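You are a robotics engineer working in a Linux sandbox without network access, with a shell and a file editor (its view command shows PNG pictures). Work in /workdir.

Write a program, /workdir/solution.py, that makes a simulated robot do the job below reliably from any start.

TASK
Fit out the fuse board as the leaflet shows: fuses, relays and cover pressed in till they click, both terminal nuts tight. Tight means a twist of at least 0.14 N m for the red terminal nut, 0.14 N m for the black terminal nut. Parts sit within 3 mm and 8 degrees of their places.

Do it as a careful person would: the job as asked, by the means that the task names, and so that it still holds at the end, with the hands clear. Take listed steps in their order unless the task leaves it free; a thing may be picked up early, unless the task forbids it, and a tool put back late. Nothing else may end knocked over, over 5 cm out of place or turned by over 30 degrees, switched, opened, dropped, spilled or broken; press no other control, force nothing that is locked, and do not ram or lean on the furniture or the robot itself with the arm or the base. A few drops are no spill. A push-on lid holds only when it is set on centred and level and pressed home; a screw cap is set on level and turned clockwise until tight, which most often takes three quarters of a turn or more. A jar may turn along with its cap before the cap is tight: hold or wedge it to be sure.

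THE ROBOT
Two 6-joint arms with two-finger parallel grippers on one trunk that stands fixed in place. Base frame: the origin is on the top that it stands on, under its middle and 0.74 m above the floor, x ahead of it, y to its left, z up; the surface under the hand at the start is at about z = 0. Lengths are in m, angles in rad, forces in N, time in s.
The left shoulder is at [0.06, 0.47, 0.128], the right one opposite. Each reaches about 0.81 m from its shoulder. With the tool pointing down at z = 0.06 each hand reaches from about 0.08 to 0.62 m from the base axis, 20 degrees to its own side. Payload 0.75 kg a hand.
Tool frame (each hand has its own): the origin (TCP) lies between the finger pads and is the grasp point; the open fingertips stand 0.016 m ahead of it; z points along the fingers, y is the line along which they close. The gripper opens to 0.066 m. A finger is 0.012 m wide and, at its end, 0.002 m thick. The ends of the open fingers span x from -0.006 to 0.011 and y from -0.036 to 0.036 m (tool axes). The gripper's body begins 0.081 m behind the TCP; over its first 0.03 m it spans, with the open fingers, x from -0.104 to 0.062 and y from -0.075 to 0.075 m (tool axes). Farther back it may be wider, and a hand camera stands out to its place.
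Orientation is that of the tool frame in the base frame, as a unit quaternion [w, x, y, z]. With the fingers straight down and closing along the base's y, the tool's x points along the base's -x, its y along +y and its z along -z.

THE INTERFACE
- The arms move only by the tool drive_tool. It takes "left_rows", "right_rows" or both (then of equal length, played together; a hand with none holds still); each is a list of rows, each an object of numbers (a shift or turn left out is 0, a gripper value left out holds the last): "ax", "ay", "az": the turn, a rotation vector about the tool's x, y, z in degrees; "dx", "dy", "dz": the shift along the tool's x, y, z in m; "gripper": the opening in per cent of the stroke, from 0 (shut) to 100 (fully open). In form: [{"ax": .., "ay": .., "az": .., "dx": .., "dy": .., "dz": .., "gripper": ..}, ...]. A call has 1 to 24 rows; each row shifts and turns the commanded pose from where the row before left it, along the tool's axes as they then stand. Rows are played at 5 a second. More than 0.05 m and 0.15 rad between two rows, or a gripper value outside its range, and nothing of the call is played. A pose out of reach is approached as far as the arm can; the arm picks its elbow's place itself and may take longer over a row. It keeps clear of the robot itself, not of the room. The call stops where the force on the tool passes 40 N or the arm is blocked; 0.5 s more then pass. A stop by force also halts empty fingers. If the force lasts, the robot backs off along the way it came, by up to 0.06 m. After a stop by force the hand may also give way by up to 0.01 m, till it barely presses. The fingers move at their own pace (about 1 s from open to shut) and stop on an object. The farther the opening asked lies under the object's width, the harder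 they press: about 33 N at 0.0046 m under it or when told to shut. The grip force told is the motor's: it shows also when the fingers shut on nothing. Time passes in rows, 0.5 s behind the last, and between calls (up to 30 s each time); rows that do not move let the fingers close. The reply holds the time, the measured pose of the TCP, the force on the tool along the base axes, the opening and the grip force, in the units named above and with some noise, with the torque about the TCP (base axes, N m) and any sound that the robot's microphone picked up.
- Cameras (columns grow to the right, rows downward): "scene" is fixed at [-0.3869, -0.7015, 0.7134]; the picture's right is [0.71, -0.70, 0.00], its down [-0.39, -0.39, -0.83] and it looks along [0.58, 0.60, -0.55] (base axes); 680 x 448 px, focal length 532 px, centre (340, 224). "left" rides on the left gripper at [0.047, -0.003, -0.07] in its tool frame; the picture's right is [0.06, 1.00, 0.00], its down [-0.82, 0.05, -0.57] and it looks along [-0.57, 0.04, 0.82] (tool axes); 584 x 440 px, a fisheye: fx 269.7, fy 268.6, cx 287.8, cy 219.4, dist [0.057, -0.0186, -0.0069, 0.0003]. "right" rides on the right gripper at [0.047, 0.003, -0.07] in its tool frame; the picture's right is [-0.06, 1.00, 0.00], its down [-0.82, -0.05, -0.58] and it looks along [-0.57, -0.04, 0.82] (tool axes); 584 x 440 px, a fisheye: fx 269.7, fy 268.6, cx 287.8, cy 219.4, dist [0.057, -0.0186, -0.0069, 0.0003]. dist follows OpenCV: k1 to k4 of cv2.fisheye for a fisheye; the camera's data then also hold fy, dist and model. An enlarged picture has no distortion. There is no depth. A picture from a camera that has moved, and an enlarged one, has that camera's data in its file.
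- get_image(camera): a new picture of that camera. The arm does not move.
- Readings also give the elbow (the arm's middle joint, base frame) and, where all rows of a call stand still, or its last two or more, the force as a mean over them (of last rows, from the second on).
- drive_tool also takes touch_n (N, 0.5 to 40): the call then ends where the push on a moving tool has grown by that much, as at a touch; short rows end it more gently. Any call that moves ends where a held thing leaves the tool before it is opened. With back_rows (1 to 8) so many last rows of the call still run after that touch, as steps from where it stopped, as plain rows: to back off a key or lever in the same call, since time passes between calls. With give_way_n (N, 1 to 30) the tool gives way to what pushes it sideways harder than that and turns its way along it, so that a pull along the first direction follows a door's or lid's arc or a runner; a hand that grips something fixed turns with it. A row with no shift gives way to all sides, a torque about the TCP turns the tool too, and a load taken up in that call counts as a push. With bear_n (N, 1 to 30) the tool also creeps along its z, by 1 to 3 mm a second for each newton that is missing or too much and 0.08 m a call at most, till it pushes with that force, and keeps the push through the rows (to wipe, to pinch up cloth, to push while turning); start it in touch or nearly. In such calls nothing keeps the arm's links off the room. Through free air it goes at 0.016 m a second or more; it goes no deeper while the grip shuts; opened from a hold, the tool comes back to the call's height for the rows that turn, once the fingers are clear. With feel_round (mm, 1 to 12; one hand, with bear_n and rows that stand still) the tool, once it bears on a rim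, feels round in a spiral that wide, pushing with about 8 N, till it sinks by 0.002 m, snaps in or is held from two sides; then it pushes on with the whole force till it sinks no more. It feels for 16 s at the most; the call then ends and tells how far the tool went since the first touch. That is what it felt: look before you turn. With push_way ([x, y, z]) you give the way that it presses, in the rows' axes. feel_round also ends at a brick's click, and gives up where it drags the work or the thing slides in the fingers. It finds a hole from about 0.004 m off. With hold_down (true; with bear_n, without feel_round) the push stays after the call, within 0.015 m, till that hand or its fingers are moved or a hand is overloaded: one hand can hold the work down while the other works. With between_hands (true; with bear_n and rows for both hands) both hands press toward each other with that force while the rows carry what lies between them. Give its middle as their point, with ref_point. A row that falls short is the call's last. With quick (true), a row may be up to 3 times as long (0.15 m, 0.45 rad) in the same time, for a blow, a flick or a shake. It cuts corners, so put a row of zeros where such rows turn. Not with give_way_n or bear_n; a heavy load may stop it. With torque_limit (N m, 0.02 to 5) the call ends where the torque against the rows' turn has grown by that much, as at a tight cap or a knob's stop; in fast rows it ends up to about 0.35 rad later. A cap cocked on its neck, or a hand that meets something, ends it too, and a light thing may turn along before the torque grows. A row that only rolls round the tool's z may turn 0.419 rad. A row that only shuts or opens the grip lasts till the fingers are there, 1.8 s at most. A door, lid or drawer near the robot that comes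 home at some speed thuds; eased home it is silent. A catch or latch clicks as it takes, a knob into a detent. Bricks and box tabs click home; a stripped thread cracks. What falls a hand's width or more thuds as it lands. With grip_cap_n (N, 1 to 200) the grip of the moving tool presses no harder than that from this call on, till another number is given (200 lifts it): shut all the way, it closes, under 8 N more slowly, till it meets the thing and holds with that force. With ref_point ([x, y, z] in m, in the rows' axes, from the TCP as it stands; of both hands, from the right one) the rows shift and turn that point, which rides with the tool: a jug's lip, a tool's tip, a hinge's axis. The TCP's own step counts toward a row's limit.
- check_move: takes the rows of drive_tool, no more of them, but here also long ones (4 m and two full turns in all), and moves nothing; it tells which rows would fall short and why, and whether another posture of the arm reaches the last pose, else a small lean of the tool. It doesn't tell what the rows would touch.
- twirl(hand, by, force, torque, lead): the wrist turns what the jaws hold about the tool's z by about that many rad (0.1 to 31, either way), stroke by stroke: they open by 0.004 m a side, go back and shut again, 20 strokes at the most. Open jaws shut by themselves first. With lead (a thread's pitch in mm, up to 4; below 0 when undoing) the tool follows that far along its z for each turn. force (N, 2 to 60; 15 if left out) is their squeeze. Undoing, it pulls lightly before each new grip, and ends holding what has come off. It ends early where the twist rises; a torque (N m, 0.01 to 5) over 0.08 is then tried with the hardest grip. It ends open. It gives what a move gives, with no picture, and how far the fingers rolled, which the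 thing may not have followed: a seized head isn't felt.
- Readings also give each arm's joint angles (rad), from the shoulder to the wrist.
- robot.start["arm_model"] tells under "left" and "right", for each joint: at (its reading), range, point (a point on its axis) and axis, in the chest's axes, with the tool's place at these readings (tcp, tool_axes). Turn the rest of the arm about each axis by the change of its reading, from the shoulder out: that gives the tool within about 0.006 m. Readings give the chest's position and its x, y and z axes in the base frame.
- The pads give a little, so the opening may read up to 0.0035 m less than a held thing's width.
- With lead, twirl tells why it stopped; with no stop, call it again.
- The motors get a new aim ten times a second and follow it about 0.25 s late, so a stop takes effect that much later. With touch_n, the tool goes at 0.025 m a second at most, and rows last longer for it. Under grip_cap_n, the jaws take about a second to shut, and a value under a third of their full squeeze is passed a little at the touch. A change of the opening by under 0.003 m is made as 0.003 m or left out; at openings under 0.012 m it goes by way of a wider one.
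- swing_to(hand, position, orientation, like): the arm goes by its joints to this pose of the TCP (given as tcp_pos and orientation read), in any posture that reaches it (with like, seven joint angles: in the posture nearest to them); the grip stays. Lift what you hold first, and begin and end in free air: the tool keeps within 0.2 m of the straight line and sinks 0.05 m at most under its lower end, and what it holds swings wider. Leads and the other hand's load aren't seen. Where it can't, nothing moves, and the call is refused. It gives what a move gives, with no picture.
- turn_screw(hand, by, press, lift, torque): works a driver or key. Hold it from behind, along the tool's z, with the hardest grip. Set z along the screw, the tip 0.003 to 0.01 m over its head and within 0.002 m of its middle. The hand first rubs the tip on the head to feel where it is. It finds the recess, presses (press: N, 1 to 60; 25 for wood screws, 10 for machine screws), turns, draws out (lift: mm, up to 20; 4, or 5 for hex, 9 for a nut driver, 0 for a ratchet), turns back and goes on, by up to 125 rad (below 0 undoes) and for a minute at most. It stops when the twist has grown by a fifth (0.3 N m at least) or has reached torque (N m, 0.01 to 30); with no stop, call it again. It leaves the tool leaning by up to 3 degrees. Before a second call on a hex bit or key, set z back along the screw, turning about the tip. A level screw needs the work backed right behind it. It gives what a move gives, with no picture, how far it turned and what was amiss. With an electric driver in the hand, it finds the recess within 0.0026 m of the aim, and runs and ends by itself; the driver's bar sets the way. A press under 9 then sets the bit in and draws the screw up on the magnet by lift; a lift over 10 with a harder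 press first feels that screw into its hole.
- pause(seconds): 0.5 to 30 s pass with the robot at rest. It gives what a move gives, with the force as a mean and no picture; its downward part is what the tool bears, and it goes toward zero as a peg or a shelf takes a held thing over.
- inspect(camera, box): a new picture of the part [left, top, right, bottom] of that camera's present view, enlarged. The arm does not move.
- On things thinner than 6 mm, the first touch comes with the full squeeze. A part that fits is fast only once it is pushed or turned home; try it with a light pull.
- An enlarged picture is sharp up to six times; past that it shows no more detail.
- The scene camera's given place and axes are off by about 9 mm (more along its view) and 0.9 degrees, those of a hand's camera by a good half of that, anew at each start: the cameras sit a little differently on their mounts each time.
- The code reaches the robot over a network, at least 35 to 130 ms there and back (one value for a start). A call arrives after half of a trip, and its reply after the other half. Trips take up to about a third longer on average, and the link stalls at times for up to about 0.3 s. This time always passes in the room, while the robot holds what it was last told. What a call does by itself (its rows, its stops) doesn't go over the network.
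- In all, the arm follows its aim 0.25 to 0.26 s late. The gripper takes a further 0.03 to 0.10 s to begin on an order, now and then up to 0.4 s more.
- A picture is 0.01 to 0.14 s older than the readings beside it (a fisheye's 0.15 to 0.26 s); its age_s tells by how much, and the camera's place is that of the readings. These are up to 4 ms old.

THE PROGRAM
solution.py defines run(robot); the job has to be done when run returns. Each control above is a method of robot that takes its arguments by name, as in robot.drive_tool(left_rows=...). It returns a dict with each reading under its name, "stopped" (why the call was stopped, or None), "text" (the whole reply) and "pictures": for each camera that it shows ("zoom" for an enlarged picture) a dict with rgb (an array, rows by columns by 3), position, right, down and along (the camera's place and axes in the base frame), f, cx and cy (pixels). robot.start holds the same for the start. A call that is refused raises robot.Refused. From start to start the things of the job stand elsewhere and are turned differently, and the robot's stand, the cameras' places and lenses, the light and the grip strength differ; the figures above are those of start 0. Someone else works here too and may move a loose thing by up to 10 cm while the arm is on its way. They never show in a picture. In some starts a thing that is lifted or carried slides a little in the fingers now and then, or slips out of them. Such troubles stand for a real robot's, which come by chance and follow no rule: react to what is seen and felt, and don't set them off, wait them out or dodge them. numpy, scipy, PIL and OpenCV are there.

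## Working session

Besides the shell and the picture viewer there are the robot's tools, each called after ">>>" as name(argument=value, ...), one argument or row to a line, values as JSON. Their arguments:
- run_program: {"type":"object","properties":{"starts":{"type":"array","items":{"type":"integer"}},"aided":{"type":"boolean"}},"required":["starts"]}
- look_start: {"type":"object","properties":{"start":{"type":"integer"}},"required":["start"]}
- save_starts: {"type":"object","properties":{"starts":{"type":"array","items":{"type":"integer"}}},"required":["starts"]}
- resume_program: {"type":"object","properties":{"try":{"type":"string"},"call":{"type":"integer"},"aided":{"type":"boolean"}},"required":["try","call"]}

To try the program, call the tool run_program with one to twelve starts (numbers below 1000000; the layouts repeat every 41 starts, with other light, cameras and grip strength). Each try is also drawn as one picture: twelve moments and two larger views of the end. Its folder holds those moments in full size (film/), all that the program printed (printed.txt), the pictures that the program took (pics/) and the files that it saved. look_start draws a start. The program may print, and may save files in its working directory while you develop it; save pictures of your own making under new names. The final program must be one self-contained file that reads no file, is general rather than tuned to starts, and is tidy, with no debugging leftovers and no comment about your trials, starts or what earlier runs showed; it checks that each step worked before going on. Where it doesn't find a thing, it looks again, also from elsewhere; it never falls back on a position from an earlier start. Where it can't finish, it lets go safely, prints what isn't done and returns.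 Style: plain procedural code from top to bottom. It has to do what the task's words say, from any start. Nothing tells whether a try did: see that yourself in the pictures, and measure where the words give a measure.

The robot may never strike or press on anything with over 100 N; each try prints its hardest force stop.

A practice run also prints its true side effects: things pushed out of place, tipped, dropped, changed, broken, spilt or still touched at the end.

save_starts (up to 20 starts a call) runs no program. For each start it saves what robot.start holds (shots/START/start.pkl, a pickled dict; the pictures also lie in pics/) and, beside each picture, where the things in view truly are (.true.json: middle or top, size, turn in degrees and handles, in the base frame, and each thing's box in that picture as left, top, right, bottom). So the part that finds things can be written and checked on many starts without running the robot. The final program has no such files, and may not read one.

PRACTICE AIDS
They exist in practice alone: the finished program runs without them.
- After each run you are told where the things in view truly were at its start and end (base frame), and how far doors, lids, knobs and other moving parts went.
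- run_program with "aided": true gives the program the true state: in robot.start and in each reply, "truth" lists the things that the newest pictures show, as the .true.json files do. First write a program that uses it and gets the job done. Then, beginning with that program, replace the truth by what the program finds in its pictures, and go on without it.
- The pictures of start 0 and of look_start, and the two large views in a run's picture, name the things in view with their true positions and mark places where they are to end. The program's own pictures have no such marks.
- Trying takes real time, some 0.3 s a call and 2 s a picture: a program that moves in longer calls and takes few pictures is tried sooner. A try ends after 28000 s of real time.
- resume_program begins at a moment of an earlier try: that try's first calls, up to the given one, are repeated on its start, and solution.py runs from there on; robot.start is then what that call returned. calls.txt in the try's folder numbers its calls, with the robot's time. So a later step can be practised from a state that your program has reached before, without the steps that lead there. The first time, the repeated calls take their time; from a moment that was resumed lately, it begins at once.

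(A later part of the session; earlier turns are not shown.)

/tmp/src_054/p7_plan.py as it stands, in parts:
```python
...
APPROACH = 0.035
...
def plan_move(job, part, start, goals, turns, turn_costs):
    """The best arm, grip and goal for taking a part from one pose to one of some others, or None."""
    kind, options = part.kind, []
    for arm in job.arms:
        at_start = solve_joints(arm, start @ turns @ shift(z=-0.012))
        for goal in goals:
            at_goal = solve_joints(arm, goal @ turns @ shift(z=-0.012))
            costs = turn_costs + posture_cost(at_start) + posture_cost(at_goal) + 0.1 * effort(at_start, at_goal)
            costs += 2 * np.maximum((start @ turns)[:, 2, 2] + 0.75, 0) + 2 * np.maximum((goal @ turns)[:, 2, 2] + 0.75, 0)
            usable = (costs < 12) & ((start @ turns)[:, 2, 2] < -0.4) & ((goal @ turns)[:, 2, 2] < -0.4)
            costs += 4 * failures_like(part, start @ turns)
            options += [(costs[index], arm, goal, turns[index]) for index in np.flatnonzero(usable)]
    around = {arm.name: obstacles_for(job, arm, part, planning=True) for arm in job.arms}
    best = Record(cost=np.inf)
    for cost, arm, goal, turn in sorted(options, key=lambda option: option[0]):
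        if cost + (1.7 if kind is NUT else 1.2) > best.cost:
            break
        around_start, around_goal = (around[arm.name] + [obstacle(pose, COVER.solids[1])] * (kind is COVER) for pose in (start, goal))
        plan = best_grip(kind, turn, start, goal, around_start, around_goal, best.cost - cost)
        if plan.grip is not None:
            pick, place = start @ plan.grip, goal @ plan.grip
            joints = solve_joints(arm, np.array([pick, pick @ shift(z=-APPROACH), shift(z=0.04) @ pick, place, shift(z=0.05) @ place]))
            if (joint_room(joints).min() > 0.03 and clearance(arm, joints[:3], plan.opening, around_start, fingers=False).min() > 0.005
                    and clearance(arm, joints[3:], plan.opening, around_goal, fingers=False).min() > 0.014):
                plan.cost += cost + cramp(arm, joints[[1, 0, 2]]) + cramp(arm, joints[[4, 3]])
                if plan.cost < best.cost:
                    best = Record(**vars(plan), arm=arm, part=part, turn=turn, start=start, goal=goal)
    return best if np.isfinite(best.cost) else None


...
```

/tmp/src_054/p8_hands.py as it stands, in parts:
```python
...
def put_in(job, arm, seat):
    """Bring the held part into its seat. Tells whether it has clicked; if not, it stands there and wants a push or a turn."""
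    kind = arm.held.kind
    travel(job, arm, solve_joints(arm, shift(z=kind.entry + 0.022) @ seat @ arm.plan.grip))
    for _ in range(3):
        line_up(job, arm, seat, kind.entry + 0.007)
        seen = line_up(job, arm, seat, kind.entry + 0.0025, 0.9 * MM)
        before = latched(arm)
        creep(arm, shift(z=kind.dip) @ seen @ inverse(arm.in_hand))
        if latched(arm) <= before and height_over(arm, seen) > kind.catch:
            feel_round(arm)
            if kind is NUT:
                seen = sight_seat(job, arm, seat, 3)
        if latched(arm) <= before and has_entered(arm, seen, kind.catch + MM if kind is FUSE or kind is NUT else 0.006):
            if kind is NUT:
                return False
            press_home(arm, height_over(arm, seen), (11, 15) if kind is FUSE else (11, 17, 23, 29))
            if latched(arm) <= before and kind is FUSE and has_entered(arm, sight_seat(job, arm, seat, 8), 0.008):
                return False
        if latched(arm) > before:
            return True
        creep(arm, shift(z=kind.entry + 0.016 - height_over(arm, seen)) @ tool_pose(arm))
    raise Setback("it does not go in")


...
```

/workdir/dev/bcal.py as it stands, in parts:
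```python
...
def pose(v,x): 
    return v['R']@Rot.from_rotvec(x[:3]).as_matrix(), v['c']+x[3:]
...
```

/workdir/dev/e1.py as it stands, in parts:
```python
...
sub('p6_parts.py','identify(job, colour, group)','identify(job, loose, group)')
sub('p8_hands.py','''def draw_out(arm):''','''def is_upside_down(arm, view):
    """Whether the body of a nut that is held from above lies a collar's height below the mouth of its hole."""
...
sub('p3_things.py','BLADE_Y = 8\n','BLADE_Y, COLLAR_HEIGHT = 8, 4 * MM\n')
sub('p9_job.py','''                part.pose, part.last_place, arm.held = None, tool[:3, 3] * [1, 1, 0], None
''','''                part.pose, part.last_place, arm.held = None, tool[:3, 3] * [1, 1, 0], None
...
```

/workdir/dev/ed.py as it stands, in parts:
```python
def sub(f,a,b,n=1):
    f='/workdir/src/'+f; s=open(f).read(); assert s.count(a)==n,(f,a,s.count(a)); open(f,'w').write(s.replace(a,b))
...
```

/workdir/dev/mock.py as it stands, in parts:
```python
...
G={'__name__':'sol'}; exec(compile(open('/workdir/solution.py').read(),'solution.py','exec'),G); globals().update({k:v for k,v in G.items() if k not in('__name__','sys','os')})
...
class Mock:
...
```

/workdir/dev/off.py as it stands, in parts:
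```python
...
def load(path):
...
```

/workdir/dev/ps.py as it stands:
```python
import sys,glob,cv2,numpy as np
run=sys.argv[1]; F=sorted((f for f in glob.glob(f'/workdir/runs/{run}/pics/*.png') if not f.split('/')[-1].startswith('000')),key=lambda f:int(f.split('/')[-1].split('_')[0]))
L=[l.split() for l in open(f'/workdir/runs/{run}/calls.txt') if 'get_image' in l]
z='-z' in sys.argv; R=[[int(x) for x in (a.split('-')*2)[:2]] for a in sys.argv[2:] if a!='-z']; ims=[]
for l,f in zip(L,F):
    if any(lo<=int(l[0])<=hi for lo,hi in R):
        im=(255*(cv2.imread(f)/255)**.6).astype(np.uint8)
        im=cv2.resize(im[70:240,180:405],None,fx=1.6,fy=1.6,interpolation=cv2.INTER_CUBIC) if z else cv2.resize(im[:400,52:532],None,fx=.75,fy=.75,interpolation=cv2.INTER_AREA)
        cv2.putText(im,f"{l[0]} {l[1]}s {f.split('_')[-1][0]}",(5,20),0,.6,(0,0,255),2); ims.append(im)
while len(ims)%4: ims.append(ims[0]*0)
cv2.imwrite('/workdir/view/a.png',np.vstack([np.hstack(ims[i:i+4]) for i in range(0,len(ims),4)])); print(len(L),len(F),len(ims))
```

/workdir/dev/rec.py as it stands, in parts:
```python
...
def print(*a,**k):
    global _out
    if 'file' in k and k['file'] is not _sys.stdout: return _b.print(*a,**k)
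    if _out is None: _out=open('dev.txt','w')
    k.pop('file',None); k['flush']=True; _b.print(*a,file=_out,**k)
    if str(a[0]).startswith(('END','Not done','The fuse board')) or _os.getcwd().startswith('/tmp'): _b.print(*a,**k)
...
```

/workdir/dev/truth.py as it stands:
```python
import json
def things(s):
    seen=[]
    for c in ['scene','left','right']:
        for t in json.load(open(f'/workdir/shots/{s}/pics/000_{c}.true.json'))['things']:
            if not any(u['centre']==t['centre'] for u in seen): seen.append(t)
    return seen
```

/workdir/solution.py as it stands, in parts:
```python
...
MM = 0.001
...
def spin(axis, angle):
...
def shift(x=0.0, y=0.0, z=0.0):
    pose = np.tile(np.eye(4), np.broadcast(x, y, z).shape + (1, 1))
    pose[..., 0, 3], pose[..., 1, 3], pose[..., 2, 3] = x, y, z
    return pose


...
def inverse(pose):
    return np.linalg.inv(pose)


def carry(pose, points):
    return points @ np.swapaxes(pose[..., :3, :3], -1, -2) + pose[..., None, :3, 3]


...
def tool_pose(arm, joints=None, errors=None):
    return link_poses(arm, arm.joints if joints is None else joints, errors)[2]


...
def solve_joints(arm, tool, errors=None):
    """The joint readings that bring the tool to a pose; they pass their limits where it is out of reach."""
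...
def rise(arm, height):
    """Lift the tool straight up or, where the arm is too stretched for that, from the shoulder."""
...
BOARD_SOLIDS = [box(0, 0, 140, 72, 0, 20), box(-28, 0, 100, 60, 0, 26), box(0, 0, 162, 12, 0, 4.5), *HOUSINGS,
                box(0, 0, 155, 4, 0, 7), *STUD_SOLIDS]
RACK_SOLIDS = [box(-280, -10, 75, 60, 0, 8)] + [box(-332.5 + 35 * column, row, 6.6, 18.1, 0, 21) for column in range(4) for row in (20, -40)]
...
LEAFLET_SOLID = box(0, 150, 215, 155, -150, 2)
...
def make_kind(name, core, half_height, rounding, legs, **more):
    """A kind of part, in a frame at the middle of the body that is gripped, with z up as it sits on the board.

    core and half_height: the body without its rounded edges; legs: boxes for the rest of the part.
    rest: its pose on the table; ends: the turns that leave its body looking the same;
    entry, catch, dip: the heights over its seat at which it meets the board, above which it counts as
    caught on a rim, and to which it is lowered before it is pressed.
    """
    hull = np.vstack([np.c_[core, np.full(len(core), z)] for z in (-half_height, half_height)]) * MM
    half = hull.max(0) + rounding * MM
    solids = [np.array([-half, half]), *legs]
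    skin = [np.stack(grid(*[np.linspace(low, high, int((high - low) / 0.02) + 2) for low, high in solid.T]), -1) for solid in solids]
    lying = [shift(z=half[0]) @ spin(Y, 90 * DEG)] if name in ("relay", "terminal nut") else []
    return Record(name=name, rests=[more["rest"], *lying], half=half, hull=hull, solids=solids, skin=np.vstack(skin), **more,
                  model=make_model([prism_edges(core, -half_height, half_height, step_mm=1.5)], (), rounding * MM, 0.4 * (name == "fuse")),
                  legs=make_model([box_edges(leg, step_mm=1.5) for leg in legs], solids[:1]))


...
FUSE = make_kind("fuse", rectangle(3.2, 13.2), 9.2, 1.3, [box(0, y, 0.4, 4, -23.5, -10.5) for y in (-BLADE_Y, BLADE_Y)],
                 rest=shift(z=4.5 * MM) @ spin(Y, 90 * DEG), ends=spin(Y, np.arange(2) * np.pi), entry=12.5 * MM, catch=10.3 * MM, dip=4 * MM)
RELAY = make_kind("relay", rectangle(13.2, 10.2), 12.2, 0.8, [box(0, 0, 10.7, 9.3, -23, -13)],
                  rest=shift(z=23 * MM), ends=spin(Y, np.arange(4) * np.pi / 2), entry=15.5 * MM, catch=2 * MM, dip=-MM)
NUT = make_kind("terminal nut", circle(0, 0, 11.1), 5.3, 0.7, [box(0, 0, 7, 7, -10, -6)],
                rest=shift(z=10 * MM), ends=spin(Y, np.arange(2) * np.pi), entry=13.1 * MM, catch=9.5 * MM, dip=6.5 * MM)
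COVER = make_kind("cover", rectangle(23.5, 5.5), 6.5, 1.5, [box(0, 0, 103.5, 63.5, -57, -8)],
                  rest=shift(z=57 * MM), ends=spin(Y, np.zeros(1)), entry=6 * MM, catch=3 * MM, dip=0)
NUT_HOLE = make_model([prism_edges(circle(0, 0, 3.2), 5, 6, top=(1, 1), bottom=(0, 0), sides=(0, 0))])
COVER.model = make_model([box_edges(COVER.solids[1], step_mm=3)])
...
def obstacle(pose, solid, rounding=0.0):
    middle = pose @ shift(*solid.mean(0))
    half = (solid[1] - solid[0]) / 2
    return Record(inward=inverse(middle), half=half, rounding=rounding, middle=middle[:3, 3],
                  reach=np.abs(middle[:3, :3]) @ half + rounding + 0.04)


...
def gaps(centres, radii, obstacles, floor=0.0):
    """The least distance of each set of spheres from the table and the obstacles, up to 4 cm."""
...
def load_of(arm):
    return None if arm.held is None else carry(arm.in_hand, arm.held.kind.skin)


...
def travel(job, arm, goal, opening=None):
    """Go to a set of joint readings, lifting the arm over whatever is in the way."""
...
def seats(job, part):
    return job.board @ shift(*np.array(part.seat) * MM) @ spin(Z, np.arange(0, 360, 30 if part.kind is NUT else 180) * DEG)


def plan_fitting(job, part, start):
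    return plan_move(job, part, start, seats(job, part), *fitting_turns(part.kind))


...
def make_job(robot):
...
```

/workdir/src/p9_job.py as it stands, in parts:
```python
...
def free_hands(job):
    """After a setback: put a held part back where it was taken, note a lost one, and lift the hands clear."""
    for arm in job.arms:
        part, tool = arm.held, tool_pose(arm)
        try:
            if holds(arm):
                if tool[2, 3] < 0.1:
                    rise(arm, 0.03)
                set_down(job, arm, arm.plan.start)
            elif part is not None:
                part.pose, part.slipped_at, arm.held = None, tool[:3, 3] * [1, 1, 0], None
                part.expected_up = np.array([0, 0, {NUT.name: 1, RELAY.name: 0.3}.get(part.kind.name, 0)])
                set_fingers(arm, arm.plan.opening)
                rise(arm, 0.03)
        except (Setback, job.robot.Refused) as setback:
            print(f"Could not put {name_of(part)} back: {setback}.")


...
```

>>> resume_program(
  try="055_start8203",
  call=834,
)

```text
start 8203: the program ran to its end; ended at 1258 s after 0 calls; force stops 0; side effects: fb cover is still touched; picture: runs/056_start8203/film.png
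truly, at the start (base frame, m): blue fuse middle [0.134, 0.153, 0.005], turned -48.0 degrees; red fuse middle [0.467, 0.369, 0.005], turned -85.0 degrees; orange fuse middle [0.477, 0.187, 0.005], turned 149.0 degrees; green fuse middle [0.254, 0.377, 0.005], turned -71.0 degrees; yellow fuse middle [0.486, 0.256, 0.005], turned -20.0 degrees; green fuse middle [0.252, 0.023, 0.005], turned -177.0 degrees; yellow fuse middle [0.492, 0.482, 0.005], turned -23.0 degrees; orange fuse middle [0.24, 0.276, 0.005], turned 77.0 degrees; black relay middle [0.355, 0.566, 0.018], turned 106.0 degrees; cream relay middle [0.17, 0.368, 0.018], turned -6.0 degrees; red terminal nut middle [0.446, -0.086, 0.008], turned 75.0 degrees; black terminal nut middle [0.205, 0.143, 0.008], turned 133.0 degrees; fuse cover middle [0.103, -0.266, 0.033], turned 149.0 degrees
truly, at the end (base frame, m): blue fuse middle [0.385, 0.209, 0.044], turned -89.0 degrees; red fuse middle [0.384, 0.173, 0.045], turned 90.0 degrees; orange fuse middle [0.336, 0.107, 0.043], turned 90.0 degrees; green fuse middle [0.336, 0.173, 0.044], turned -90.0 degrees; yellow fuse middle [0.336, 0.206, 0.043], turned -90.0 degrees; green fuse middle [0.384, 0.107, 0.043], turned -90.0 degrees; yellow fuse middle [0.336, 0.14, 0.043], turned -90.0 degrees; orange fuse middle [0.384, 0.14, 0.043], turned -90.0 degrees; black relay middle [0.386, 0.061, 0.045], turned 90.0 degrees; cream relay middle [0.334, 0.06, 0.045], turned -90.0 degrees; red terminal nut middle [0.396, -0.01, 0.038], turned 56.0 degrees; black terminal nut middle [0.324, -0.01, 0.038], turned 17.0 degrees; fuse cover middle [0.384, 0.103, 0.085], turned 91.0 degrees; leaflet middle [0.639, 0.151, 0.133], turned -85.0 degrees
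{'stopped': None, 't': 1257.5, 'left_tcp_pos': [0.2702, 0.4442, 0.3893], 'left_orientation': [0.313, 0.057, 0.948, -0.019], 'left_wrist_force': [-0.1, -0.1, 0.2], 'left_wrist_torque': [0.01, 0.03, 0.0], 'left_grip_width': 0.0304, 'left_gripper_force': 0.1, 'left_joint angles': [0.126, -0.747, 0.0, 1.751, -0.003, 1.501, 0.003], 'left_elbow': [-0.0989, 0.49, 0.3891], 'right_tcp_pos': [0.3899, 0.0937, 0.1232], 'right_orientation': [-0.262, 0.693, 0.636, 0.218], 'right_wrist_force': [-11.5, -27.6, 8.2], 'right_wrist_torque': [0.04, 0.17, 0.17], 'right_grip_width': 0.0146, 'right_gripper_force': 32.6, 'right_joint angles': [0.915, 0.77, 0.0, 0.887, 0.522, 0.986, 2.389], 'right_elbow': [0.2139, -0.2711, 0.302], 'chest position': [0.0001, 0.0001, 0.1279], 'chest axes': [[1.0, 0.0, 0.0001], [0.0, 1.0, 0.0001], [-0.0001, -0.0001, 1.0]], 'taken': ''}
```

```bash
cd /workdir; cp /tmp/final_055.py solution.py; ls runs | tail -3
```

```text
055_start777
055_start8203
056_start8203
```

```bash
cd /workdir; cmp solution.py /tmp/final_055.py && echo restored; sed -n 55,145p src/p4_space.py; cat dev/mock.py | head -120; ls dev
```

```text
restored
    low, high = points.min(0) - sizes.max(), points.max(0) + sizes.max()
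    x, y, z = np.ascontiguousarray(points.T)
    for thing in obstacles:
        if (thing.middle + thing.reach < low).any() or (thing.middle - thing.reach > high).any():
            continue
        near = np.flatnonzero(z - sizes < thing.middle[2] + thing.reach[2])
        near = near[(np.abs(x[near] - thing.middle[0]) < thing.reach[0] + sizes[near])
                    & (np.abs(y[near] - thing.middle[1]) < thing.reach[1] + sizes[near])]
        beyond = np.abs(carry(thing.inward, points[near])) - thing.half
        distance = length(np.maximum(beyond, 0)) + np.minimum(beyond.max(1), 0)
        gap[near] = np.minimum(gap[near], distance - thing.rounding - sizes[near])
    return gap.reshape(centres.shape[:-1]).min(-1)


def clearance(arm, joints, width, obstacles, load=None, fingers=True):
    """The room around the arm at each set of joint readings; load: points of a held part, in the tool frame."""
    result = np.full(len(joints), -1.0)
    usable = joint_room(joints) > -0.1
    if usable.any():
        _, fore, tool = link_poses(arm, joints[usable])
        hand = np.vstack([HAND_BODY] + [finger_spheres(width)] * fingers + ([] if load is None else [np.c_[load, 0 * load[:, 0]]]))
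        centres = np.concatenate([carry(tool, hand[:, :3]), carry(fore, FOREARM_BODY[:, :3])], 1)
        corners = carry(inverse(fore) @ tool, HAND_CORNERS)
        off_forearm = 2 * (length(corners - np.clip(corners, [0, 0, 0], [0, 0, 0.26])).min(1) - 0.055)
        result[usable] = np.minimum(off_forearm, gaps(centres, np.r_[hand[:, 3], FOREARM_BODY[:, 3]], obstacles))
    return result


def load_of(arm):
    return None if arm.held is None else carry(arm.in_hand, arm.held.kind.skin)


def effort(start, goal):
    return (np.abs(goal - start) * [2, 2, 2, 1, 1, 0.6]).sum(-1)


def route_is_free(arm, route, obstacles, margin):
    """Whether a route keeps a margin from everything, but for its ends, where the margin grows."""
    joints = np.vstack([np.linspace(start, end, int(effort(start, end) / 0.09) + 2) for start, end in zip(route, route[1:])])
    room = clearance(arm, joints, arm.width, obstacles, load_of(arm))
    needed = np.minimum(room[0] + margin * effort(joints[0], joints), room[-1] + margin * effort(joints[-1], joints))
    return (room >= np.minimum(needed - 0.002, margin)).all() and (room[1:-1] > -1).all()


def ways_out(arm, joints):
    """Postures above and behind a posture."""
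    tool, ways = tool_pose(arm, joints), np.array([0.03, 0.07, 0.14])
    raised = solve_joints(arm, np.concatenate([shift(z=ways) @ tool, tool @ shift(z=-ways)]))
    lifted = joints - np.outer([0.02, 0.15, 0.35, 0.6], np.eye(6)[1])
    return [way for way in [*raised, *lifted, joints - 0.25 * np.eye(6)[4]] if joint_room(way) > -0.05]


def route_cost(arm, route):
    """The effort of a route; with a part in the hand, also its height."""
    route = np.array(route)
    heights = tool_pose(arm, np.linspace(route[1], route[-2], 5))[:, 2, 3]
    return effort(route[:-1], route[1:]).sum() + (30 * length(heights) if arm.held else 0)


def travel(job, arm, goal, opening=None):
    """Go to a set of joint readings, lifting the arm over whatever is in the way."""
    obstacles = obstacles_for(job, arm)
    for margin in (0.025, 0.008, 0.002):
        exits, entries = ([way for way in ways_out(arm, end) if route_is_free(arm, [end, way], obstacles, margin)]
                          for end in (arm.joints, goal))
        routes = sorted(([first, last] for first in exits for last in entries), key=lambda route: route_cost(arm, [arm.joints, *route, goal]))
        for index in job.random.integers(len(routes), size=120) if routes else ():
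            first, last = routes[index]
            middle = first + job.random.uniform(0.2, 0.8) * (last - first) + job.random.normal([0, -0.3, 0, 0, 0, 0], 0.35)
            routes.append([first, np.clip(middle, JOINT_LOW, JOINT_HIGH), last])
        for route in [[], *routes]:
            if route_is_free(arm, [arm.joints, *route, goal], obstacles, margin) and allowed(arm, [*route, goal]):
                return follow(arm, [*route, goal], opening)
    raise Setback(f"the {arm.name} arm finds no free way")


def use(job, arm):
    """Get the other arm out of this one's way."""
    other = job.arms[1] if arm is job.arms[0] else job.arms[0]
    if effort(other.joints, other.rest) > 0.4:
        travel(job, other, other.rest)


def viewpoints(arm, target, distance, slants):
    """Joint readings from which the camera sees a point just above the fingertips, and the camera's places."""
    bearing, slant, roll = grid(np.arange(12) * 30 * DEG, np.array(slants) * DEG, np.arange(18) * 20 * DEG)
    camera = (shift(*target) @ spin(Z, bearing) @ spin(Y, slant) @ shift(z=distance)
              @ spin(X, np.pi) @ spin(Z, roll) @ spin(X, -17 * DEG))
    joints = solve_joints(arm, camera @ inverse(arm.mount @ from_twist(arm.errors[MOUNT])))
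    reachable = joint_room(joints) > 0.05
    return joints[reachable], camera[reachable, :3, 3]
"""Offline stand-in for the robot: ideal motion, box renderer, no contact. mock.py START [tail]"""
import os; os.environ['OMP_NUM_THREADS']='1'; os.environ['OPENBLAS_NUM_THREADS']='1'
import sys,pickle,time,json; sys.path.insert(0,'/workdir/dev')
import numpy as np, cv2
from truth import things
G={'__name__':'sol'}; exec(compile(open('/workdir/solution.py').read(),'solution.py','exec'),G); globals().update({k:v for k,v in G.items() if k not in('__name__','sys','os')})
RGB=dict(red=(1,.28,.26),orange=(1.15,.55,.2),yellow=(1.14,.97,.15),green=(.28,.75,.36),blue=(.27,.48,1),cream=(1.05,1.01,.89),black=(.3,.3,.3),clear=(.7,.78,.8))
class Mock:
    class Refused(Exception): pass
    def __init__(s,S):
        s.start=pickle.load(open(f'/workdir/shots/{S}/start.pkl','rb')); s.t=0; s.r=np.random.default_rng(S); s.n=0; s.np=0; s.turned=0
        s.A={n:make_arm(s,n,sd,[]) for n,sd in (('left',1),('right',-1))}
        for a in s.A.values(): a.pose=tool_pose(a); a.hold=None
        s.board=pickle.load(open('/tmp/boards.pkl','rb'))[S]; s.P=[]; s.leaf=on_table(0.62,0,-90*DEG)@LEAFLET_SHEET
        for t in things(S):
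            c=np.array(t['centre']); nm=t['name']
            if nm=='leaflet': s.leaf=on_table(c[0],c[1],t['yaw']*DEG)@LEAFLET_SHEET; continue
            K=COVER if 'cover' in nm else {'fuse':FUSE,'relay':RELAY,'nut':NUT}[nm.split()[-1]]
            mid=(K.skin.min(0)+K.skin.max(0))/2
            R=spin(Z,t['yaw']*DEG+(np.pi*s.r.integers(2) if t['tilt']==90 else 0))@spin(Y,t['tilt']*DEG)
            if K is FUSE and t['tilt']==90 and c[2]>0.013: R=R@spin(Z,np.pi/2)
            s.P.append(Record(kind=K,colour='clear' if K is COVER else nm.split()[0],pose=shift(*c)@R@shift(*-mid)))
        pic=s.start['pictures']['left']; s.lens=make_view(s.A['left'],pic).lens
        s.rays=sight_rays(s.lens,np.stack(np.meshgrid(np.arange(584.),np.arange(440.)),-1)).astype(np.float32)
    def reply(s,text='',stop=None):
        d=dict(t=s.t,stopped=stop,text=text,pictures={},heard=text)
        for n,a in s.A.items():
            x,y,z,w=Rotation.from_matrix(a.pose[:3,:3]).as_quat()
            d.update({n+'_orientation':[w,x,y,z],n+'_tcp_pos':a.pose[:3,3],n+'_grip_width':a.width,n+'_wrist_force':[0,0,0],n+'_wrist_torque':[0,0,.35*(s.turned>38)]})
        return d
    def drive_tool(s,left_rows=None,right_rows=None,**kw):
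        a=s.A['left' if left_rows else 'right']; rows=left_rows or right_rows; text=''; s.n+=1; assert len(rows)<=24
        for r in rows:
            tw=np.array([r.get(k,0) for k in('ax','ay','az','dx','dy','dz')])*np.repeat([DEG,1],3); assert length(tw[:3])<=.42 and length(tw[3:])<=.05
            a.cmd=getattr(a,'cmd',a.pose)@from_twist(tw); a.pose=a.cmd; s.t+=.2
            if 'feel_round' in kw: return s.reply('','sank')
            if 'gripper' in r:
                w=r['gripper']/100*STROKE
                if a.hold and w>a.width+1e-3:
                    p=a.hold[0]; a.hold=None
                    if hasattr(p,'snap'): p.pose=p.snap
                    if carry(p.pose,p.kind.skin)[:,2].min()<0.006: p.pose=laid_flat(p.kind,p.pose)
                if not a.hold:
                    for p in s.P:
                        h=inverse(a.pose)@p.pose; wd=held_width(p.kind,inverse(h))
                        if w<wd<=a.width+1e-3 and length(h[:3,3]-[.0045,0,.012])<.02:
                            h[1,3]=0; a.hold=p,h; w=wd-.001
                    a.width=w
            if a.hold:
                p,h=a.hold; q=inverse(s.board)@a.pose@h
                if p.kind is NUT:
                    if not .036<q[2,3]<.05 or abs(q[0,3]-.11)>.01: s.turned=0
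                    elif abs(tw[2])>.02:
                        s.turned+=tw[2]; h[2,3]+=min(tw[2]/6.28*.001,max(q[2,3]-.0394,0)); p.pose=a.pose@h
                        if s.turned>38 and 'torque_limit' in kw: return s.reply('','torque')
                for c,k,seat in STEPS:
                    if k is p.kind and length(q[:2,3]-np.array(seat[:2])*MM)<.009 and q[2,3]<seat[2]*MM-.0003:
                        a.pose=shift(z=seat[2]*MM-q[2,3])@a.pose; ok=q[2,3]<seat[2]*MM-.006 and k is not NUT and not hasattr(p,'snap'); text='snap' if ok else text; ok and setattr(p,'snap',shift(*(s.board@np.r_[np.array(seat)*MM,1])[:3]-(a.pose@h)[:3,3])@a.pose@h)
                p.pose=a.pose@h
        s.t+=.5; return s.reply(text)
    def check_move(s,left_rows=None,right_rows=None):
        a=s.A['left' if left_rows else 'right']; T=getattr(a,'cmd',a.pose); s.nc=getattr(s,'nc',0)+1; assert len(left_rows or right_rows)<=24
        for r in left_rows or right_rows:
            T=T@from_twist(np.array([r.get(k,0) for k in('ax','ay','az','dx','dy','dz')])*np.repeat([DEG,1],3))
            W=carry(shift(-.06,-.47*a.side)@T,np.array([[0,.034,-.078],[0,0,-.078],[0,-.034,-.078],[0,.035,-.015],[0,-.035,-.015]]))
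            if (length(W-np.clip(W,[0,0,-1],[0,0,.042]))<[.156,.156,.156,.133,.133]).any(): return dict(text='would fall short')
        return dict(text='every row is in reach')
    def pause(s,seconds): s.t+=seconds; return s.reply()
    def twirl(s,hand,**kw):
        a=s.A[hand]; s.t+=10
        for p in s.P:
            if p.kind is NUT and length(p.pose[:2,3]-a.pose[:2,3])<.012 and abs(p.pose[2,3]-a.pose[2,3])<.03:
                dz=[st for c,k,st in STEPS if k is NUT][0][2]*MM-p.pose[2,3]; p.pose[2,3]+=dz; a.pose=a.cmd=shift(z=dz)@a.pose
        a.hold=None; a.width=.032; return s.reply('the twist rose to 0.3 N m')
    def get_image(s,camera):
        a=s.A[camera]; C=a.pose@a.mount; s.np+=1; o=C[:3,3]; d=s.rays@C[:3,:3].T.astype(np.float32)
        depth=np.where(d[...,2]<0,-o[2]/np.minimum(d[...,2],-1e-6),9).astype(np.float32); im=np.ones((440,584,3),np.float32)*np.where(depth<3,1,.7)[...,None].astype(np.float32)
        def solid(pose,b,col):
            q=carry(inverse(C)@pose,box_corners(b))
            if (unit(q)[:,2]<.1).any(): return
            u=project(s.lens,q); m=3+int(np.ptp(u,axis=0).max()*.15); lo=np.maximum(u.min(0).astype(int)-m,0); hi=np.maximum(u.max(0).astype(int)+m,0); c=np.s_[lo[1]:hi[1],lo[0]:hi[0]]
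            I=inverse(pose); oo=I[:3,:3]@o+I[:3,3]; dd=d[c]@I[:3,:3].T+1e-9
            if dd.size==0: return
            t=(b[:,None,None]-oo)/dd; near=t.min(0); t0=near.max(-1); hit=(t0<t.max(0).min(-1))&(t0<depth[c])
            depth[c][hit]=t0[hit]; im[c][hit]=(.65+.35*np.abs(pose[2,:3]))[near.argmax(-1)[hit]][:,None]*col
        for b in BOARD_SOLIDS: solid(s.board,b,(.3,.3,.3))
        for b in RACK_SOLIDS: solid(s.board,b,RGB['cream'])
        for p in s.P:
            b=p.kind.solids[0].copy()
            if p.kind is NUT:
                for k in range(6): solid(p.pose@spin(Z,k*30*DEG),box(0,0,11.6,3.2,-6,6),RGB[p.colour]); solid(p.pose@spin(Z,k*30*DEG),box(0,0,3.1,.85,5,6.05),(.05,.05,.05))
            else: solid(p.pose,b-np.array([[-1],[1]])*.0003,(.45,.45,.45) if p.kind is COVER else RGB[p.colour])
            for b in p.kind.solids[1:]: solid(p.pose,b,(1.35,1.35,1.35) if p.kind is FUSE else (.7,.5,.15) if p.kind is RELAY else RGB[p.colour])
        rgb=np.clip(cv2.GaussianBlur(im,(0,0),.7)*170+s.r.normal(0,2,im.shape),0,255).astype(np.uint8)
        pic=dict(s.start['pictures'][camera],rgb=rgb,position=o,right=C[:3,0],down=C[:3,1],along=C[:3,2]); s.last=rgb
        return dict(pictures={camera:pic})
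def patch(M):
    def sight_board(job,view):
        job.board=M.board; job.board_place=np.zeros(3); job.fixtures['board']=M.board,BOARD_SOLIDS+RACK_SOLIDS; job.sightings.append(Record(arm=view.arm,of_board=True))
    def find_leaflet(job,views): job.fixtures['leaflet'],job.leaflet_found=(M.leaf,[LEAFLET_SOLID]),True
    G.update(sight_board=sight_board,find_leaflet=find_leaflet,fit_board=lambda job,view,wide=False:Record(pose=M.board,share=1,matched=500),add_sighting=lambda *a:None,calibrate=lambda job:None)
if __name__=='__main__':
    os.makedirs('/tmp/mock',exist_ok=True); os.chdir('/tmp/mock')
    for S in map(int,sys.argv[1:]):
        M=Mock(S); patch(M); t0=time.time()
        try: G['run'](M)
        finally: cv2.imwrite('/workdir/view/m.png',M.last[...,::-1]) if hasattr(M,'last') else 0
        ok=sum(any(p.kind is k and p.colour==c and length((inverse(M.board)@p.pose)[:3,3]-np.array(seat)*MM)<.003 for p in M.P) for c,k,seat in STEPS)
        print('== start',S,'seated',ok,'calls',M.n,'pics',M.np,'t %.0f real %.0f MB %d checks %d'%(M.t,time.time()-t0,__import__('resource').getrusage(0).ru_maxrss/1024,getattr(M,'nc',0)),flush=True)
V5.pkl
__pycache__
aerr.py
bcal.py
bcal2.py
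bcal3.py
bcal4.py
bcal5.py
brief.py
build.py
cam.py
dbg.py
e1.py
e2.py
ed.py
fr.py
kin.py
leaf.py
lib0.py
mkboards.py
mock.py
mont.py
off.py
ps.py
pv.py
rec.py
sheet.py
sol.py
sol_old.py
t1.py
t10.py
t11.py
t12.py
t13.py
t14.py
t15.py
t16.py
t17.py
t18.py
t19.py
t2.py
t20.py
t21.py
t22.py
t23.py
t24.py
t25.py
t26.py
t27.py
t28.py
t29.py
t3.py
t30.py
t31.py
t32.py
t33.py
t34.py
t35.py
t36.py
t37.py
t38.py
t39.py
t4.py
t40.py
t41.py
t42.py
t43.py
t44.py
t45.py
t46.py
t47.py
t48.py
t49.py
t5.py
t50.py
t51.py
t52.py
t53.py
t54.py
t55.py
t56.py
t57.py
t58.py
t59.py
t6.py
t60.py
t61.py
t62.py
t63.py
t64.py
t65.py
t66.py
t67.py
t68.py
t69.py
t7.py
t70.py
t71.py
t72.py
t73.py
t74.py
t75.py
t76.py
t77.py
t78.py
t79.py
t8.py
t80.py
t81.py
t82.py
t83.py
t9.py
t90.py
t91.py
t92.py
t93.py
t_kin.py
truth.py
x1.py
x10.py
x11.py
x12.py
x13.py
x2.py
x3.py
x4.py
x40.py
x41.py
x5.py
x6.py
x7.py
x8.py
x9.py
xc.py
xd.py
xe.py
xf.py
xg.py
xo.py
```

View /workdir/runs/056_start8203/film.png

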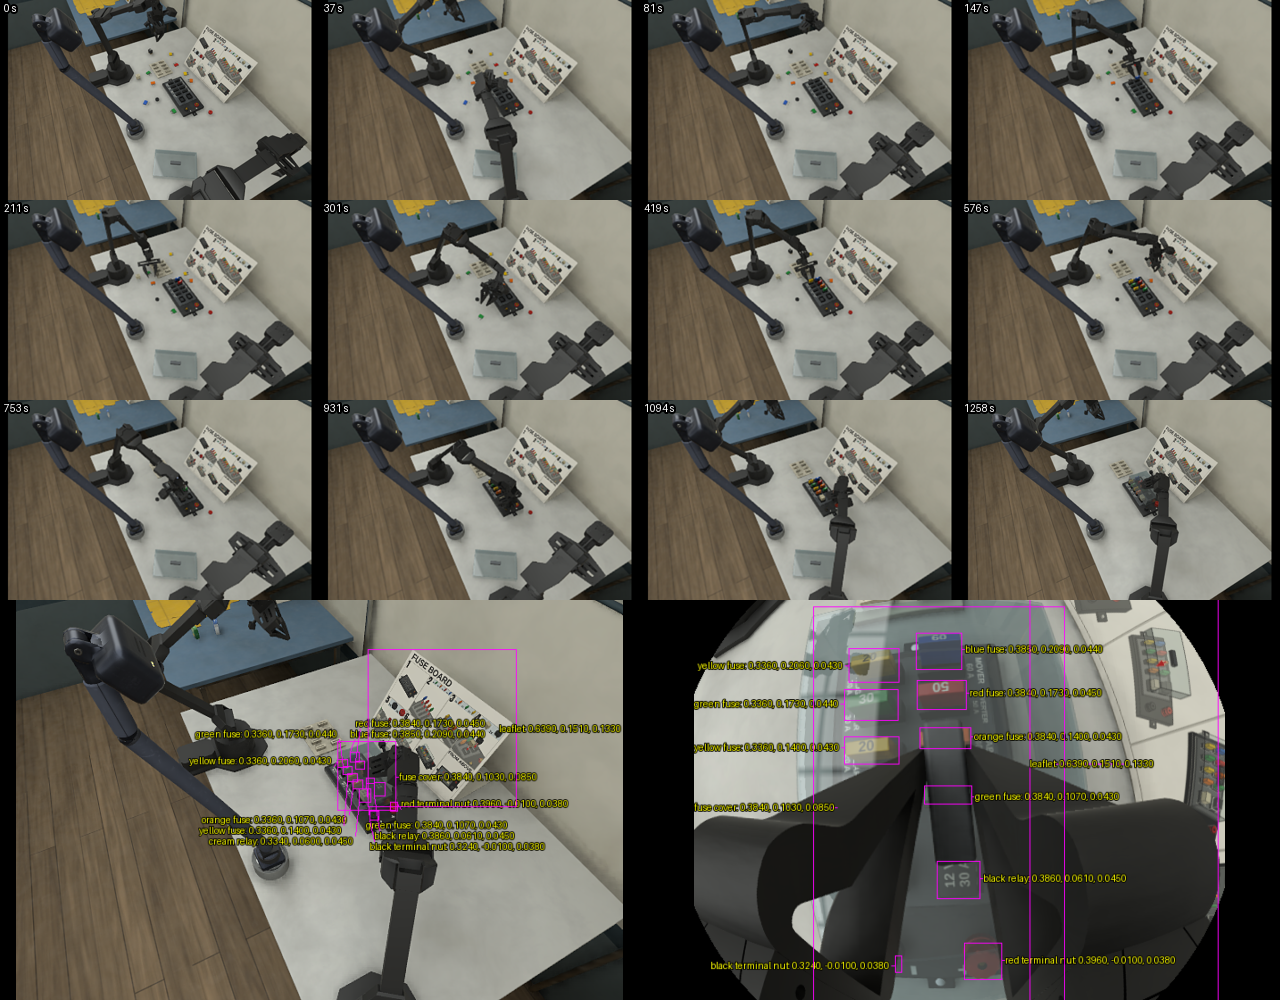

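```bash
cd /workdir/dev; rm -rf /tmp/src_055; cp -r ../src /tmp/src_055; python3 - <<'EOF'
from ed import sub
import inspect, ed
print(inspect.getsource(ed))
EOF
cat build.py; cat ../runs/055_start239/printed.txt; grep -n "hover" ../src/* | head
```

```text
def sub(f,a,b,n=1):
    f='/workdir/src/'+f; s=open(f).read(); assert s.count(a)==n,(f,a,s.count(a)); open(f,'w').write(s.replace(a,b))
def func(f,name,new):
    """replace top-level def name (up to the next top-level statement)"""
    import re
    f='/workdir/src/'+f; s=open(f).read(); m=re.search(r'^def %s\(.*?(?=^\S|\Z)'%name,s,re.S|re.M); assert m,(f,name)
    tail='\n\n\n' if m.end()<len(s) else '\n'
    open(f,'w').write(s[:m.start()]+(new.strip('\n')+tail if new.strip() else '')+s[m.end():])
def app(f,t): open('/workdir/src/'+f,'a').write(t)

import glob,sys,os
# build.py [tail.py]: solution.py = src/p*.py (+ a dev tail); also dev/sol.py without the tail
src=''.join(open(f).read() for f in sorted(glob.glob('/workdir/src/p*.py')))
open('/workdir/dev/sol.py','w').write(src)
if len(sys.argv)>1 and sys.argv[1]=='lib': sys.exit()
tail=''.join('\n\n'+open('/workdir/dev/'+f).read() for f in sys.argv[1:])
open('/workdir/solution.py','w').write(src+tail); print(len((src+tail).splitlines()),'lines')
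Setback with the yellow fuse: it has turned in the fingers.
Setback with the yellow fuse: it has turned in the fingers.
Setback with the yellow fuse: it has turned in the fingers.
Setback with the yellow fuse: it has turned in the fingers.
Setback with the black relay: it has slid too far in the fingers.
Setback with the black terminal nut: it does not go in.
The fuse board is fitted out.
```

```bash
cd /workdir/dev; python3 - <<'EOF'
from ed import sub
import glob,os
f=[os.path.basename(p) for p in glob.glob('/workdir/src/p3*')][0]
sub(f,'''    entry, catch, dip: the heights over its seat at which it meets the board, above which it counts as
    caught on a rim, and to which it is lowered before it is pressed.
''','''    hover, entry, catch, dip: the heights over its seat from which it is brought straight down, at which it meets
    the board, above which it counts as caught on a rim, and to which it is lowered before it is pressed.
''')
sub(f,'''ends=spin(Y, np.arange(2) * np.pi), entry=12.5 * MM, catch''','''ends=spin(Y, np.arange(2) * np.pi),
                 hover=34.5 * MM, entry=12.5 * MM, catch''')
sub(f,'''ends=spin(Y, np.arange(4) * np.pi / 2), entry=15.5 * MM''','''ends=spin(Y, np.arange(4) * np.pi / 2),
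                  hover=37.5 * MM, entry=15.5 * MM''')
sub(f,'''ends=spin(Y, np.arange(2) * np.pi), entry=13.1 * MM''','''ends=spin(Y, np.arange(2) * np.pi),
                hover=35 * MM, entry=13.1 * MM''')
sub(f,'''ends=spin(Y, np.zeros(1)), entry=6 * MM''','''ends=spin(Y, np.zeros(1)),
                  hover=68 * MM, entry=6 * MM''')
sub('p8_hands.py','shift(z=kind.entry + 0.022) @ seat','shift(z=kind.hover) @ seat')
sub('p7_plan.py','''            joints = solve_joints(arm, np.array([pick, pick @ shift(z=-APPROACH), shift(z=0.04) @ pick, place, shift(z=0.05) @ place]))
''','''            over = shift(z=max(kind.hover, 0.05)) @ place
            joints = solve_joints(arm, np.array([pick, pick @ shift(z=-APPROACH), shift(z=0.04) @ pick, place, over]))
''')
sub('p9_job.py','''                if tool[2, 3] < 0.1:
                    rise(arm, 0.03)
''','''                if carry(tool, load_of(arm))[:, 2].min() < 0.07:
                    rise(arm, part.kind.hover)
''')
EOF
python3 build.py; diff /tmp/final_055.py ../solution.py; nproc; grep -n get_image ../runs/055_start239/calls.txt | wc -l; awk '{print $1,$2,$4}' ../runs/055_start239/calls.txt | grep get_image | awk '{printf "%s@%s ",$1,$2}'
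```

```text
1993 lines
606,607c606,607
<     entry, catch, dip: the heights over its seat at which it meets the board, above which it counts as
<     caught on a rim, and to which it is lowered before it is pressed.
---
>     hover, entry, catch, dip: the heights over its seat from which it is brought straight down, at which it meets
>     the board, above which it counts as caught on a rim, and to which it is lowered before it is pressed.
621c621,622
<                  rest=shift(z=4.5 * MM) @ spin(Y, 90 * DEG), ends=spin(Y, np.arange(2) * np.pi), entry=12.5 * MM, catch=10.3 * MM, dip=4 * MM)
---
>                  rest=shift(z=4.5 * MM) @ spin(Y, 90 * DEG), ends=spin(Y, np.arange(2) * np.pi),
>                  hover=34.5 * MM, entry=12.5 * MM, catch=10.3 * MM, dip=4 * MM)
623c624,625
<                   rest=shift(z=23 * MM), ends=spin(Y, np.arange(4) * np.pi / 2), entry=15.5 * MM, catch=2 * MM, dip=-MM)
---
>                   rest=shift(z=23 * MM), ends=spin(Y, np.arange(4) * np.pi / 2),
>                   hover=37.5 * MM, entry=15.5 * MM, catch=2 * MM, dip=-MM)
625c627,628
<                 rest=shift(z=10 * MM), ends=spin(Y, np.arange(2) * np.pi), entry=13.1 * MM, catch=9.5 * MM, dip=6.5 * MM)
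---
>                 rest=shift(z=10 * MM), ends=spin(Y, np.arange(2) * np.pi),
>                 hover=35 * MM, entry=13.1 * MM, catch=9.5 * MM, dip=6.5 * MM)
627c630,631
<                   rest=shift(z=57 * MM), ends=spin(Y, np.zeros(1)), entry=6 * MM, catch=3 * MM, dip=0)
---
>                   rest=shift(z=57 * MM), ends=spin(Y, np.zeros(1)),
>                   hover=68 * MM, entry=6 * MM, catch=3 * MM, dip=0)
1497c1501,1502
<             joints = solve_joints(arm, np.array([pick, pick @ shift(z=-APPROACH), shift(z=0.04) @ pick, place, shift(z=0.05) @ place]))
---
>             over = shift(z=max(kind.hover, 0.05)) @ place
>             joints = solve_joints(arm, np.array([pick, pick @ shift(z=-APPROACH), shift(z=0.04) @ pick, place, over]))
1791c1796
<     travel(job, arm, solve_joints(arm, shift(z=kind.entry + 0.022) @ seat @ arm.plan.grip))
---
>     travel(job, arm, solve_joints(arm, shift(z=kind.hover) @ seat @ arm.plan.grip))
1938,1939c1943,1944
<                 if tool[2, 3] < 0.1:
<                     rise(arm, 0.03)
---
>                 if carry(tool, load_of(arm))[:, 2].min() < 0.07:
>                     rise(arm, part.kind.hover)
2
196
3@5.7 5@9.9 7@14.4 10@25.5 12@29.6 15@37.3 17@44.3 19@48.9 21@52.9 23@55.2 28@69.1 33@77.4 38@86.1 41@93.4 44@100.5 46@103.7 49@112.6 57@121.3 60@130.2 62@131.6 71@152.9 73@156.7 75@165.4 83@174.4 85@176.7 91@184.3 93@188.7 96@196.8 102@203.3 105@211.3 107@212.7 120@237.3 122@240.8 134@249.2 147@263.7 149@269.2 151@270.8 158@279.0 173@305.6 175@310.0 230@320.0 237@327.9 240@330.1 248@337.5 252@341.6 257@349.6 265@358.8 269@367.2 271@368.6 278@376.8 290@398.7 294@402.1 298@411.0 305@418.8 308@427.7 310@429.2 318@438.3 332@460.8 334@463.6 337@472.6 347@483.9 349@489.6 351@491.2 359@500.4 374@525.8 376@530.5 381@535.8 391@547.6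 395@554.7 397@556.0 404@573.8 409@582.7 417@593.0 421@597.2 447@611.8 454@619.6 456@622.8 462@630.5 464@634.3 470@638.5 476@645.1 480@653.0 482@654.3 490@663.4 492@666.1 497@675.5 505@685.5 508@689.5 540@702.9 549@712.9 551@714.4 557@722.4 559@726.2 565@732.9 575@744.2 579@751.9 581@753.3 587@760.3 589@763.2 594@772.5 602@782.5 606@789.7 627@799.5 634@807.3 636@809.5 642@819.1 644@823.6 646@827.3 653@835.0 656@843.0 658@844.4 665@852.3 667@855.0 671@864.7 677@875.6 679@879.4 687@885.7 695@894.7 697@896.2 706@911.1 710@918.2 712@923.3 718@929.8 721@937.8 723@939.3 732@949.5 746@977.1 748@982.0 750@989.4 759@999.5 761@1004.9 767@1012.3 769@1014.9 772@1023.1 782@1034.4 785@1042.6 787@1044.0 795@1053.3 810@1079.5 812@1083.4 814@1087.8 822@1096.7 824@1102.3 826@1103.7 838@1127.9 840@1132.8 842@1135.6 911@1144.7 918@1152.3 921@1159.2 927@1166.9 929@1170.8 932@1180.8 938@1187.3 940@1190.9 942@1192.4 945@1197.5 952@1212.9 955@1219.6 972@1233.3 979@1241.0 981@1244.6 983@1246.1 992@1266.3 994@1269.8 998@1273.6 1008@1284.7 1011@1288.0 1013@1289.5 1018@1304.1 1020@1307.1 1022@1308.5 1026@1322.2 1028@1325.2 1030@1326.4 1036@1346.5 1041@1355.1 1049@1362.8 1054@1369.7 1186@1386.5 1193@1394.4 1196@1397.7 1198@1399.3 1203@1406.9 1269@1587.0 1271@1591.8 1275@1595.9 1284@1605.8 1287@1608.5 1289@1610.2 1365@1805.5 1367@1809.0 1371@1813.5 1378@1821.3 1380@1825.6 1382@1827.3 
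```

```bash
cd /workdir/dev; cat > t100.py <<'EOF'
import sys,pickle,os,time
src=open('/workdir/dev/mock.py').read().split("if __name__=='__main__'")[0].replace('/workdir/solution.py',sys.argv[1])
exec(src)
Ss=[S for S in sorted(pickle.load(open('/tmp/boards.pkl','rb'))) if os.path.exists(f'/workdir/shots/{S}/start.pkl')][:41]
t=np.linspace(-1,1,70); wall=np.vstack([np.c_[103.5*t,0*t+s*63.5] for s in(-1,1)]+[np.c_[0*t+s*103.5,63.5*t] for s in(-1,1)])
wall=np.vstack([np.c_[wall,np.full(len(wall),z)] for z in(-57,-50,-40)])*MM
out=[]
for S in Ss:
    M=Mock(S); job=make_job(M); job.board=M.board; job.fixtures={'board':(M.board,BOARD_SOLIDS+RACK_SOLIDS),'leaflet':(M.leaf,[LEAFLET_SOLID])}
    for a in job.arms: a.joints=a.aim=a.rest.copy(); M.A[a.name].pose=tool_pose(a)
    for p in job.parts[:-1]: p.pose=seats(job,p)[0]; p.fitted=True
    c=job.parts[-1]; c.pose=[p.pose for p in M.P if p.kind is COVER][0]
    plan=plan_fitting(job,c,c.pose)
    if plan is None: out.append(f'{S}:noplan'); continue
    a=plan.arm; a.held,a.plan,a.in_hand=c,plan,inverse(plan.grip); a.joints=a.aim=solve_joints(a,shift(z=.04)@c.pose@plan.grip); M.A[a.name].pose=tool_pose(a); a.verdicts={}
    R=[]; G['follow']=lambda arm,path,opening=None:R.append([arm.joints,*path])
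    try: travel(job,a,solve_joints(a,shift(z=getattr(COVER,'hover',.028))@plan.goal@plan.grip))
    except Setback as e: out.append(f'{S}:{e}'); continue
    J=np.vstack([np.linspace(p,q,60) for p,q in zip(R[0],R[0][1:])])
    obs=[obstacle(p.pose,s) for p in job.parts[:-1] for s in p.kind.solids]+[obstacle(M.board,s) for s in BOARD_SOLIDS]
    g=gaps(carry(tool_pose(a,J)@a.in_hand,wall),0,obs)
    out.append(f'{S}:{g.min()/MM:.0f}(c{plan.cost:.0f})')
print(sys.argv[1],' '.join(out))
EOF
time (timeout 200 python3 t100.py /tmp/final_055.py & timeout 200 python3 t100.py /workdir/solution.py; wait); python3 ps.py 055_start239 395-545 -z
```

```text
/workdir/solution.py 0:32(c3) 1:34(c3) 2:34(c2) 3:34(c6) 4:31(c3) 5:26(c2) 6:34(c2) 7:25(c3) 8:28(c2) 9:31(c2) 10:30(c3) 11:34(c2) 12:31(c3) 13:23(c3) 14:34(c3) 15:34(c2) 16:34(c3) 17:24(c3) 18:27(c5) 19:31(c2) 20:26(c3) 21:27(c3) 22:34(c2) 23:33(c2) 24:29(c3) 25:33(c3) 26:28(c3) 27:29(c3) 28:27(c3) 29:29(c3) 30:30(c2) 31:34(c3) 32:34(c3) 33:33(c3) 34:34(c2) 35:32(c3) 36:29(c2) 37:32(c3) 38:34(c2) 39:34(c2)
/tmp/final_055.py 0:19(c3) 1:19(c3) 2:19(c2) 3:11(c6) 4:19(c3) 5:19(c2) 6:19(c2) 7:19(c3) 8:19(c2) 9:19(c2) 10:19(c3) 11:19(c2) 12:19(c3) 13:19(c3) 14:19(c3) 15:19(c2) 16:19(c3) 17:19(c3) 18:19(c5) 19:19(c2) 20:19(c3) 21:19(c3) 22:19(c2) 23:14(c2) 24:19(c3) 25:19(c3) 26:19(c3) 27:19(c3) 28:19(c3) 29:19(c3) 30:6(c2) 31:6(c3) 32:19(c3) 33:19(c3) 34:19(c2) 35:19(c3) 36:6(c2) 37:19(c3) 38:11(c2) 39:19(c2)
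196 196 24
real	0m46.510s
user	1m13.115s
sys	0m0.750s
```

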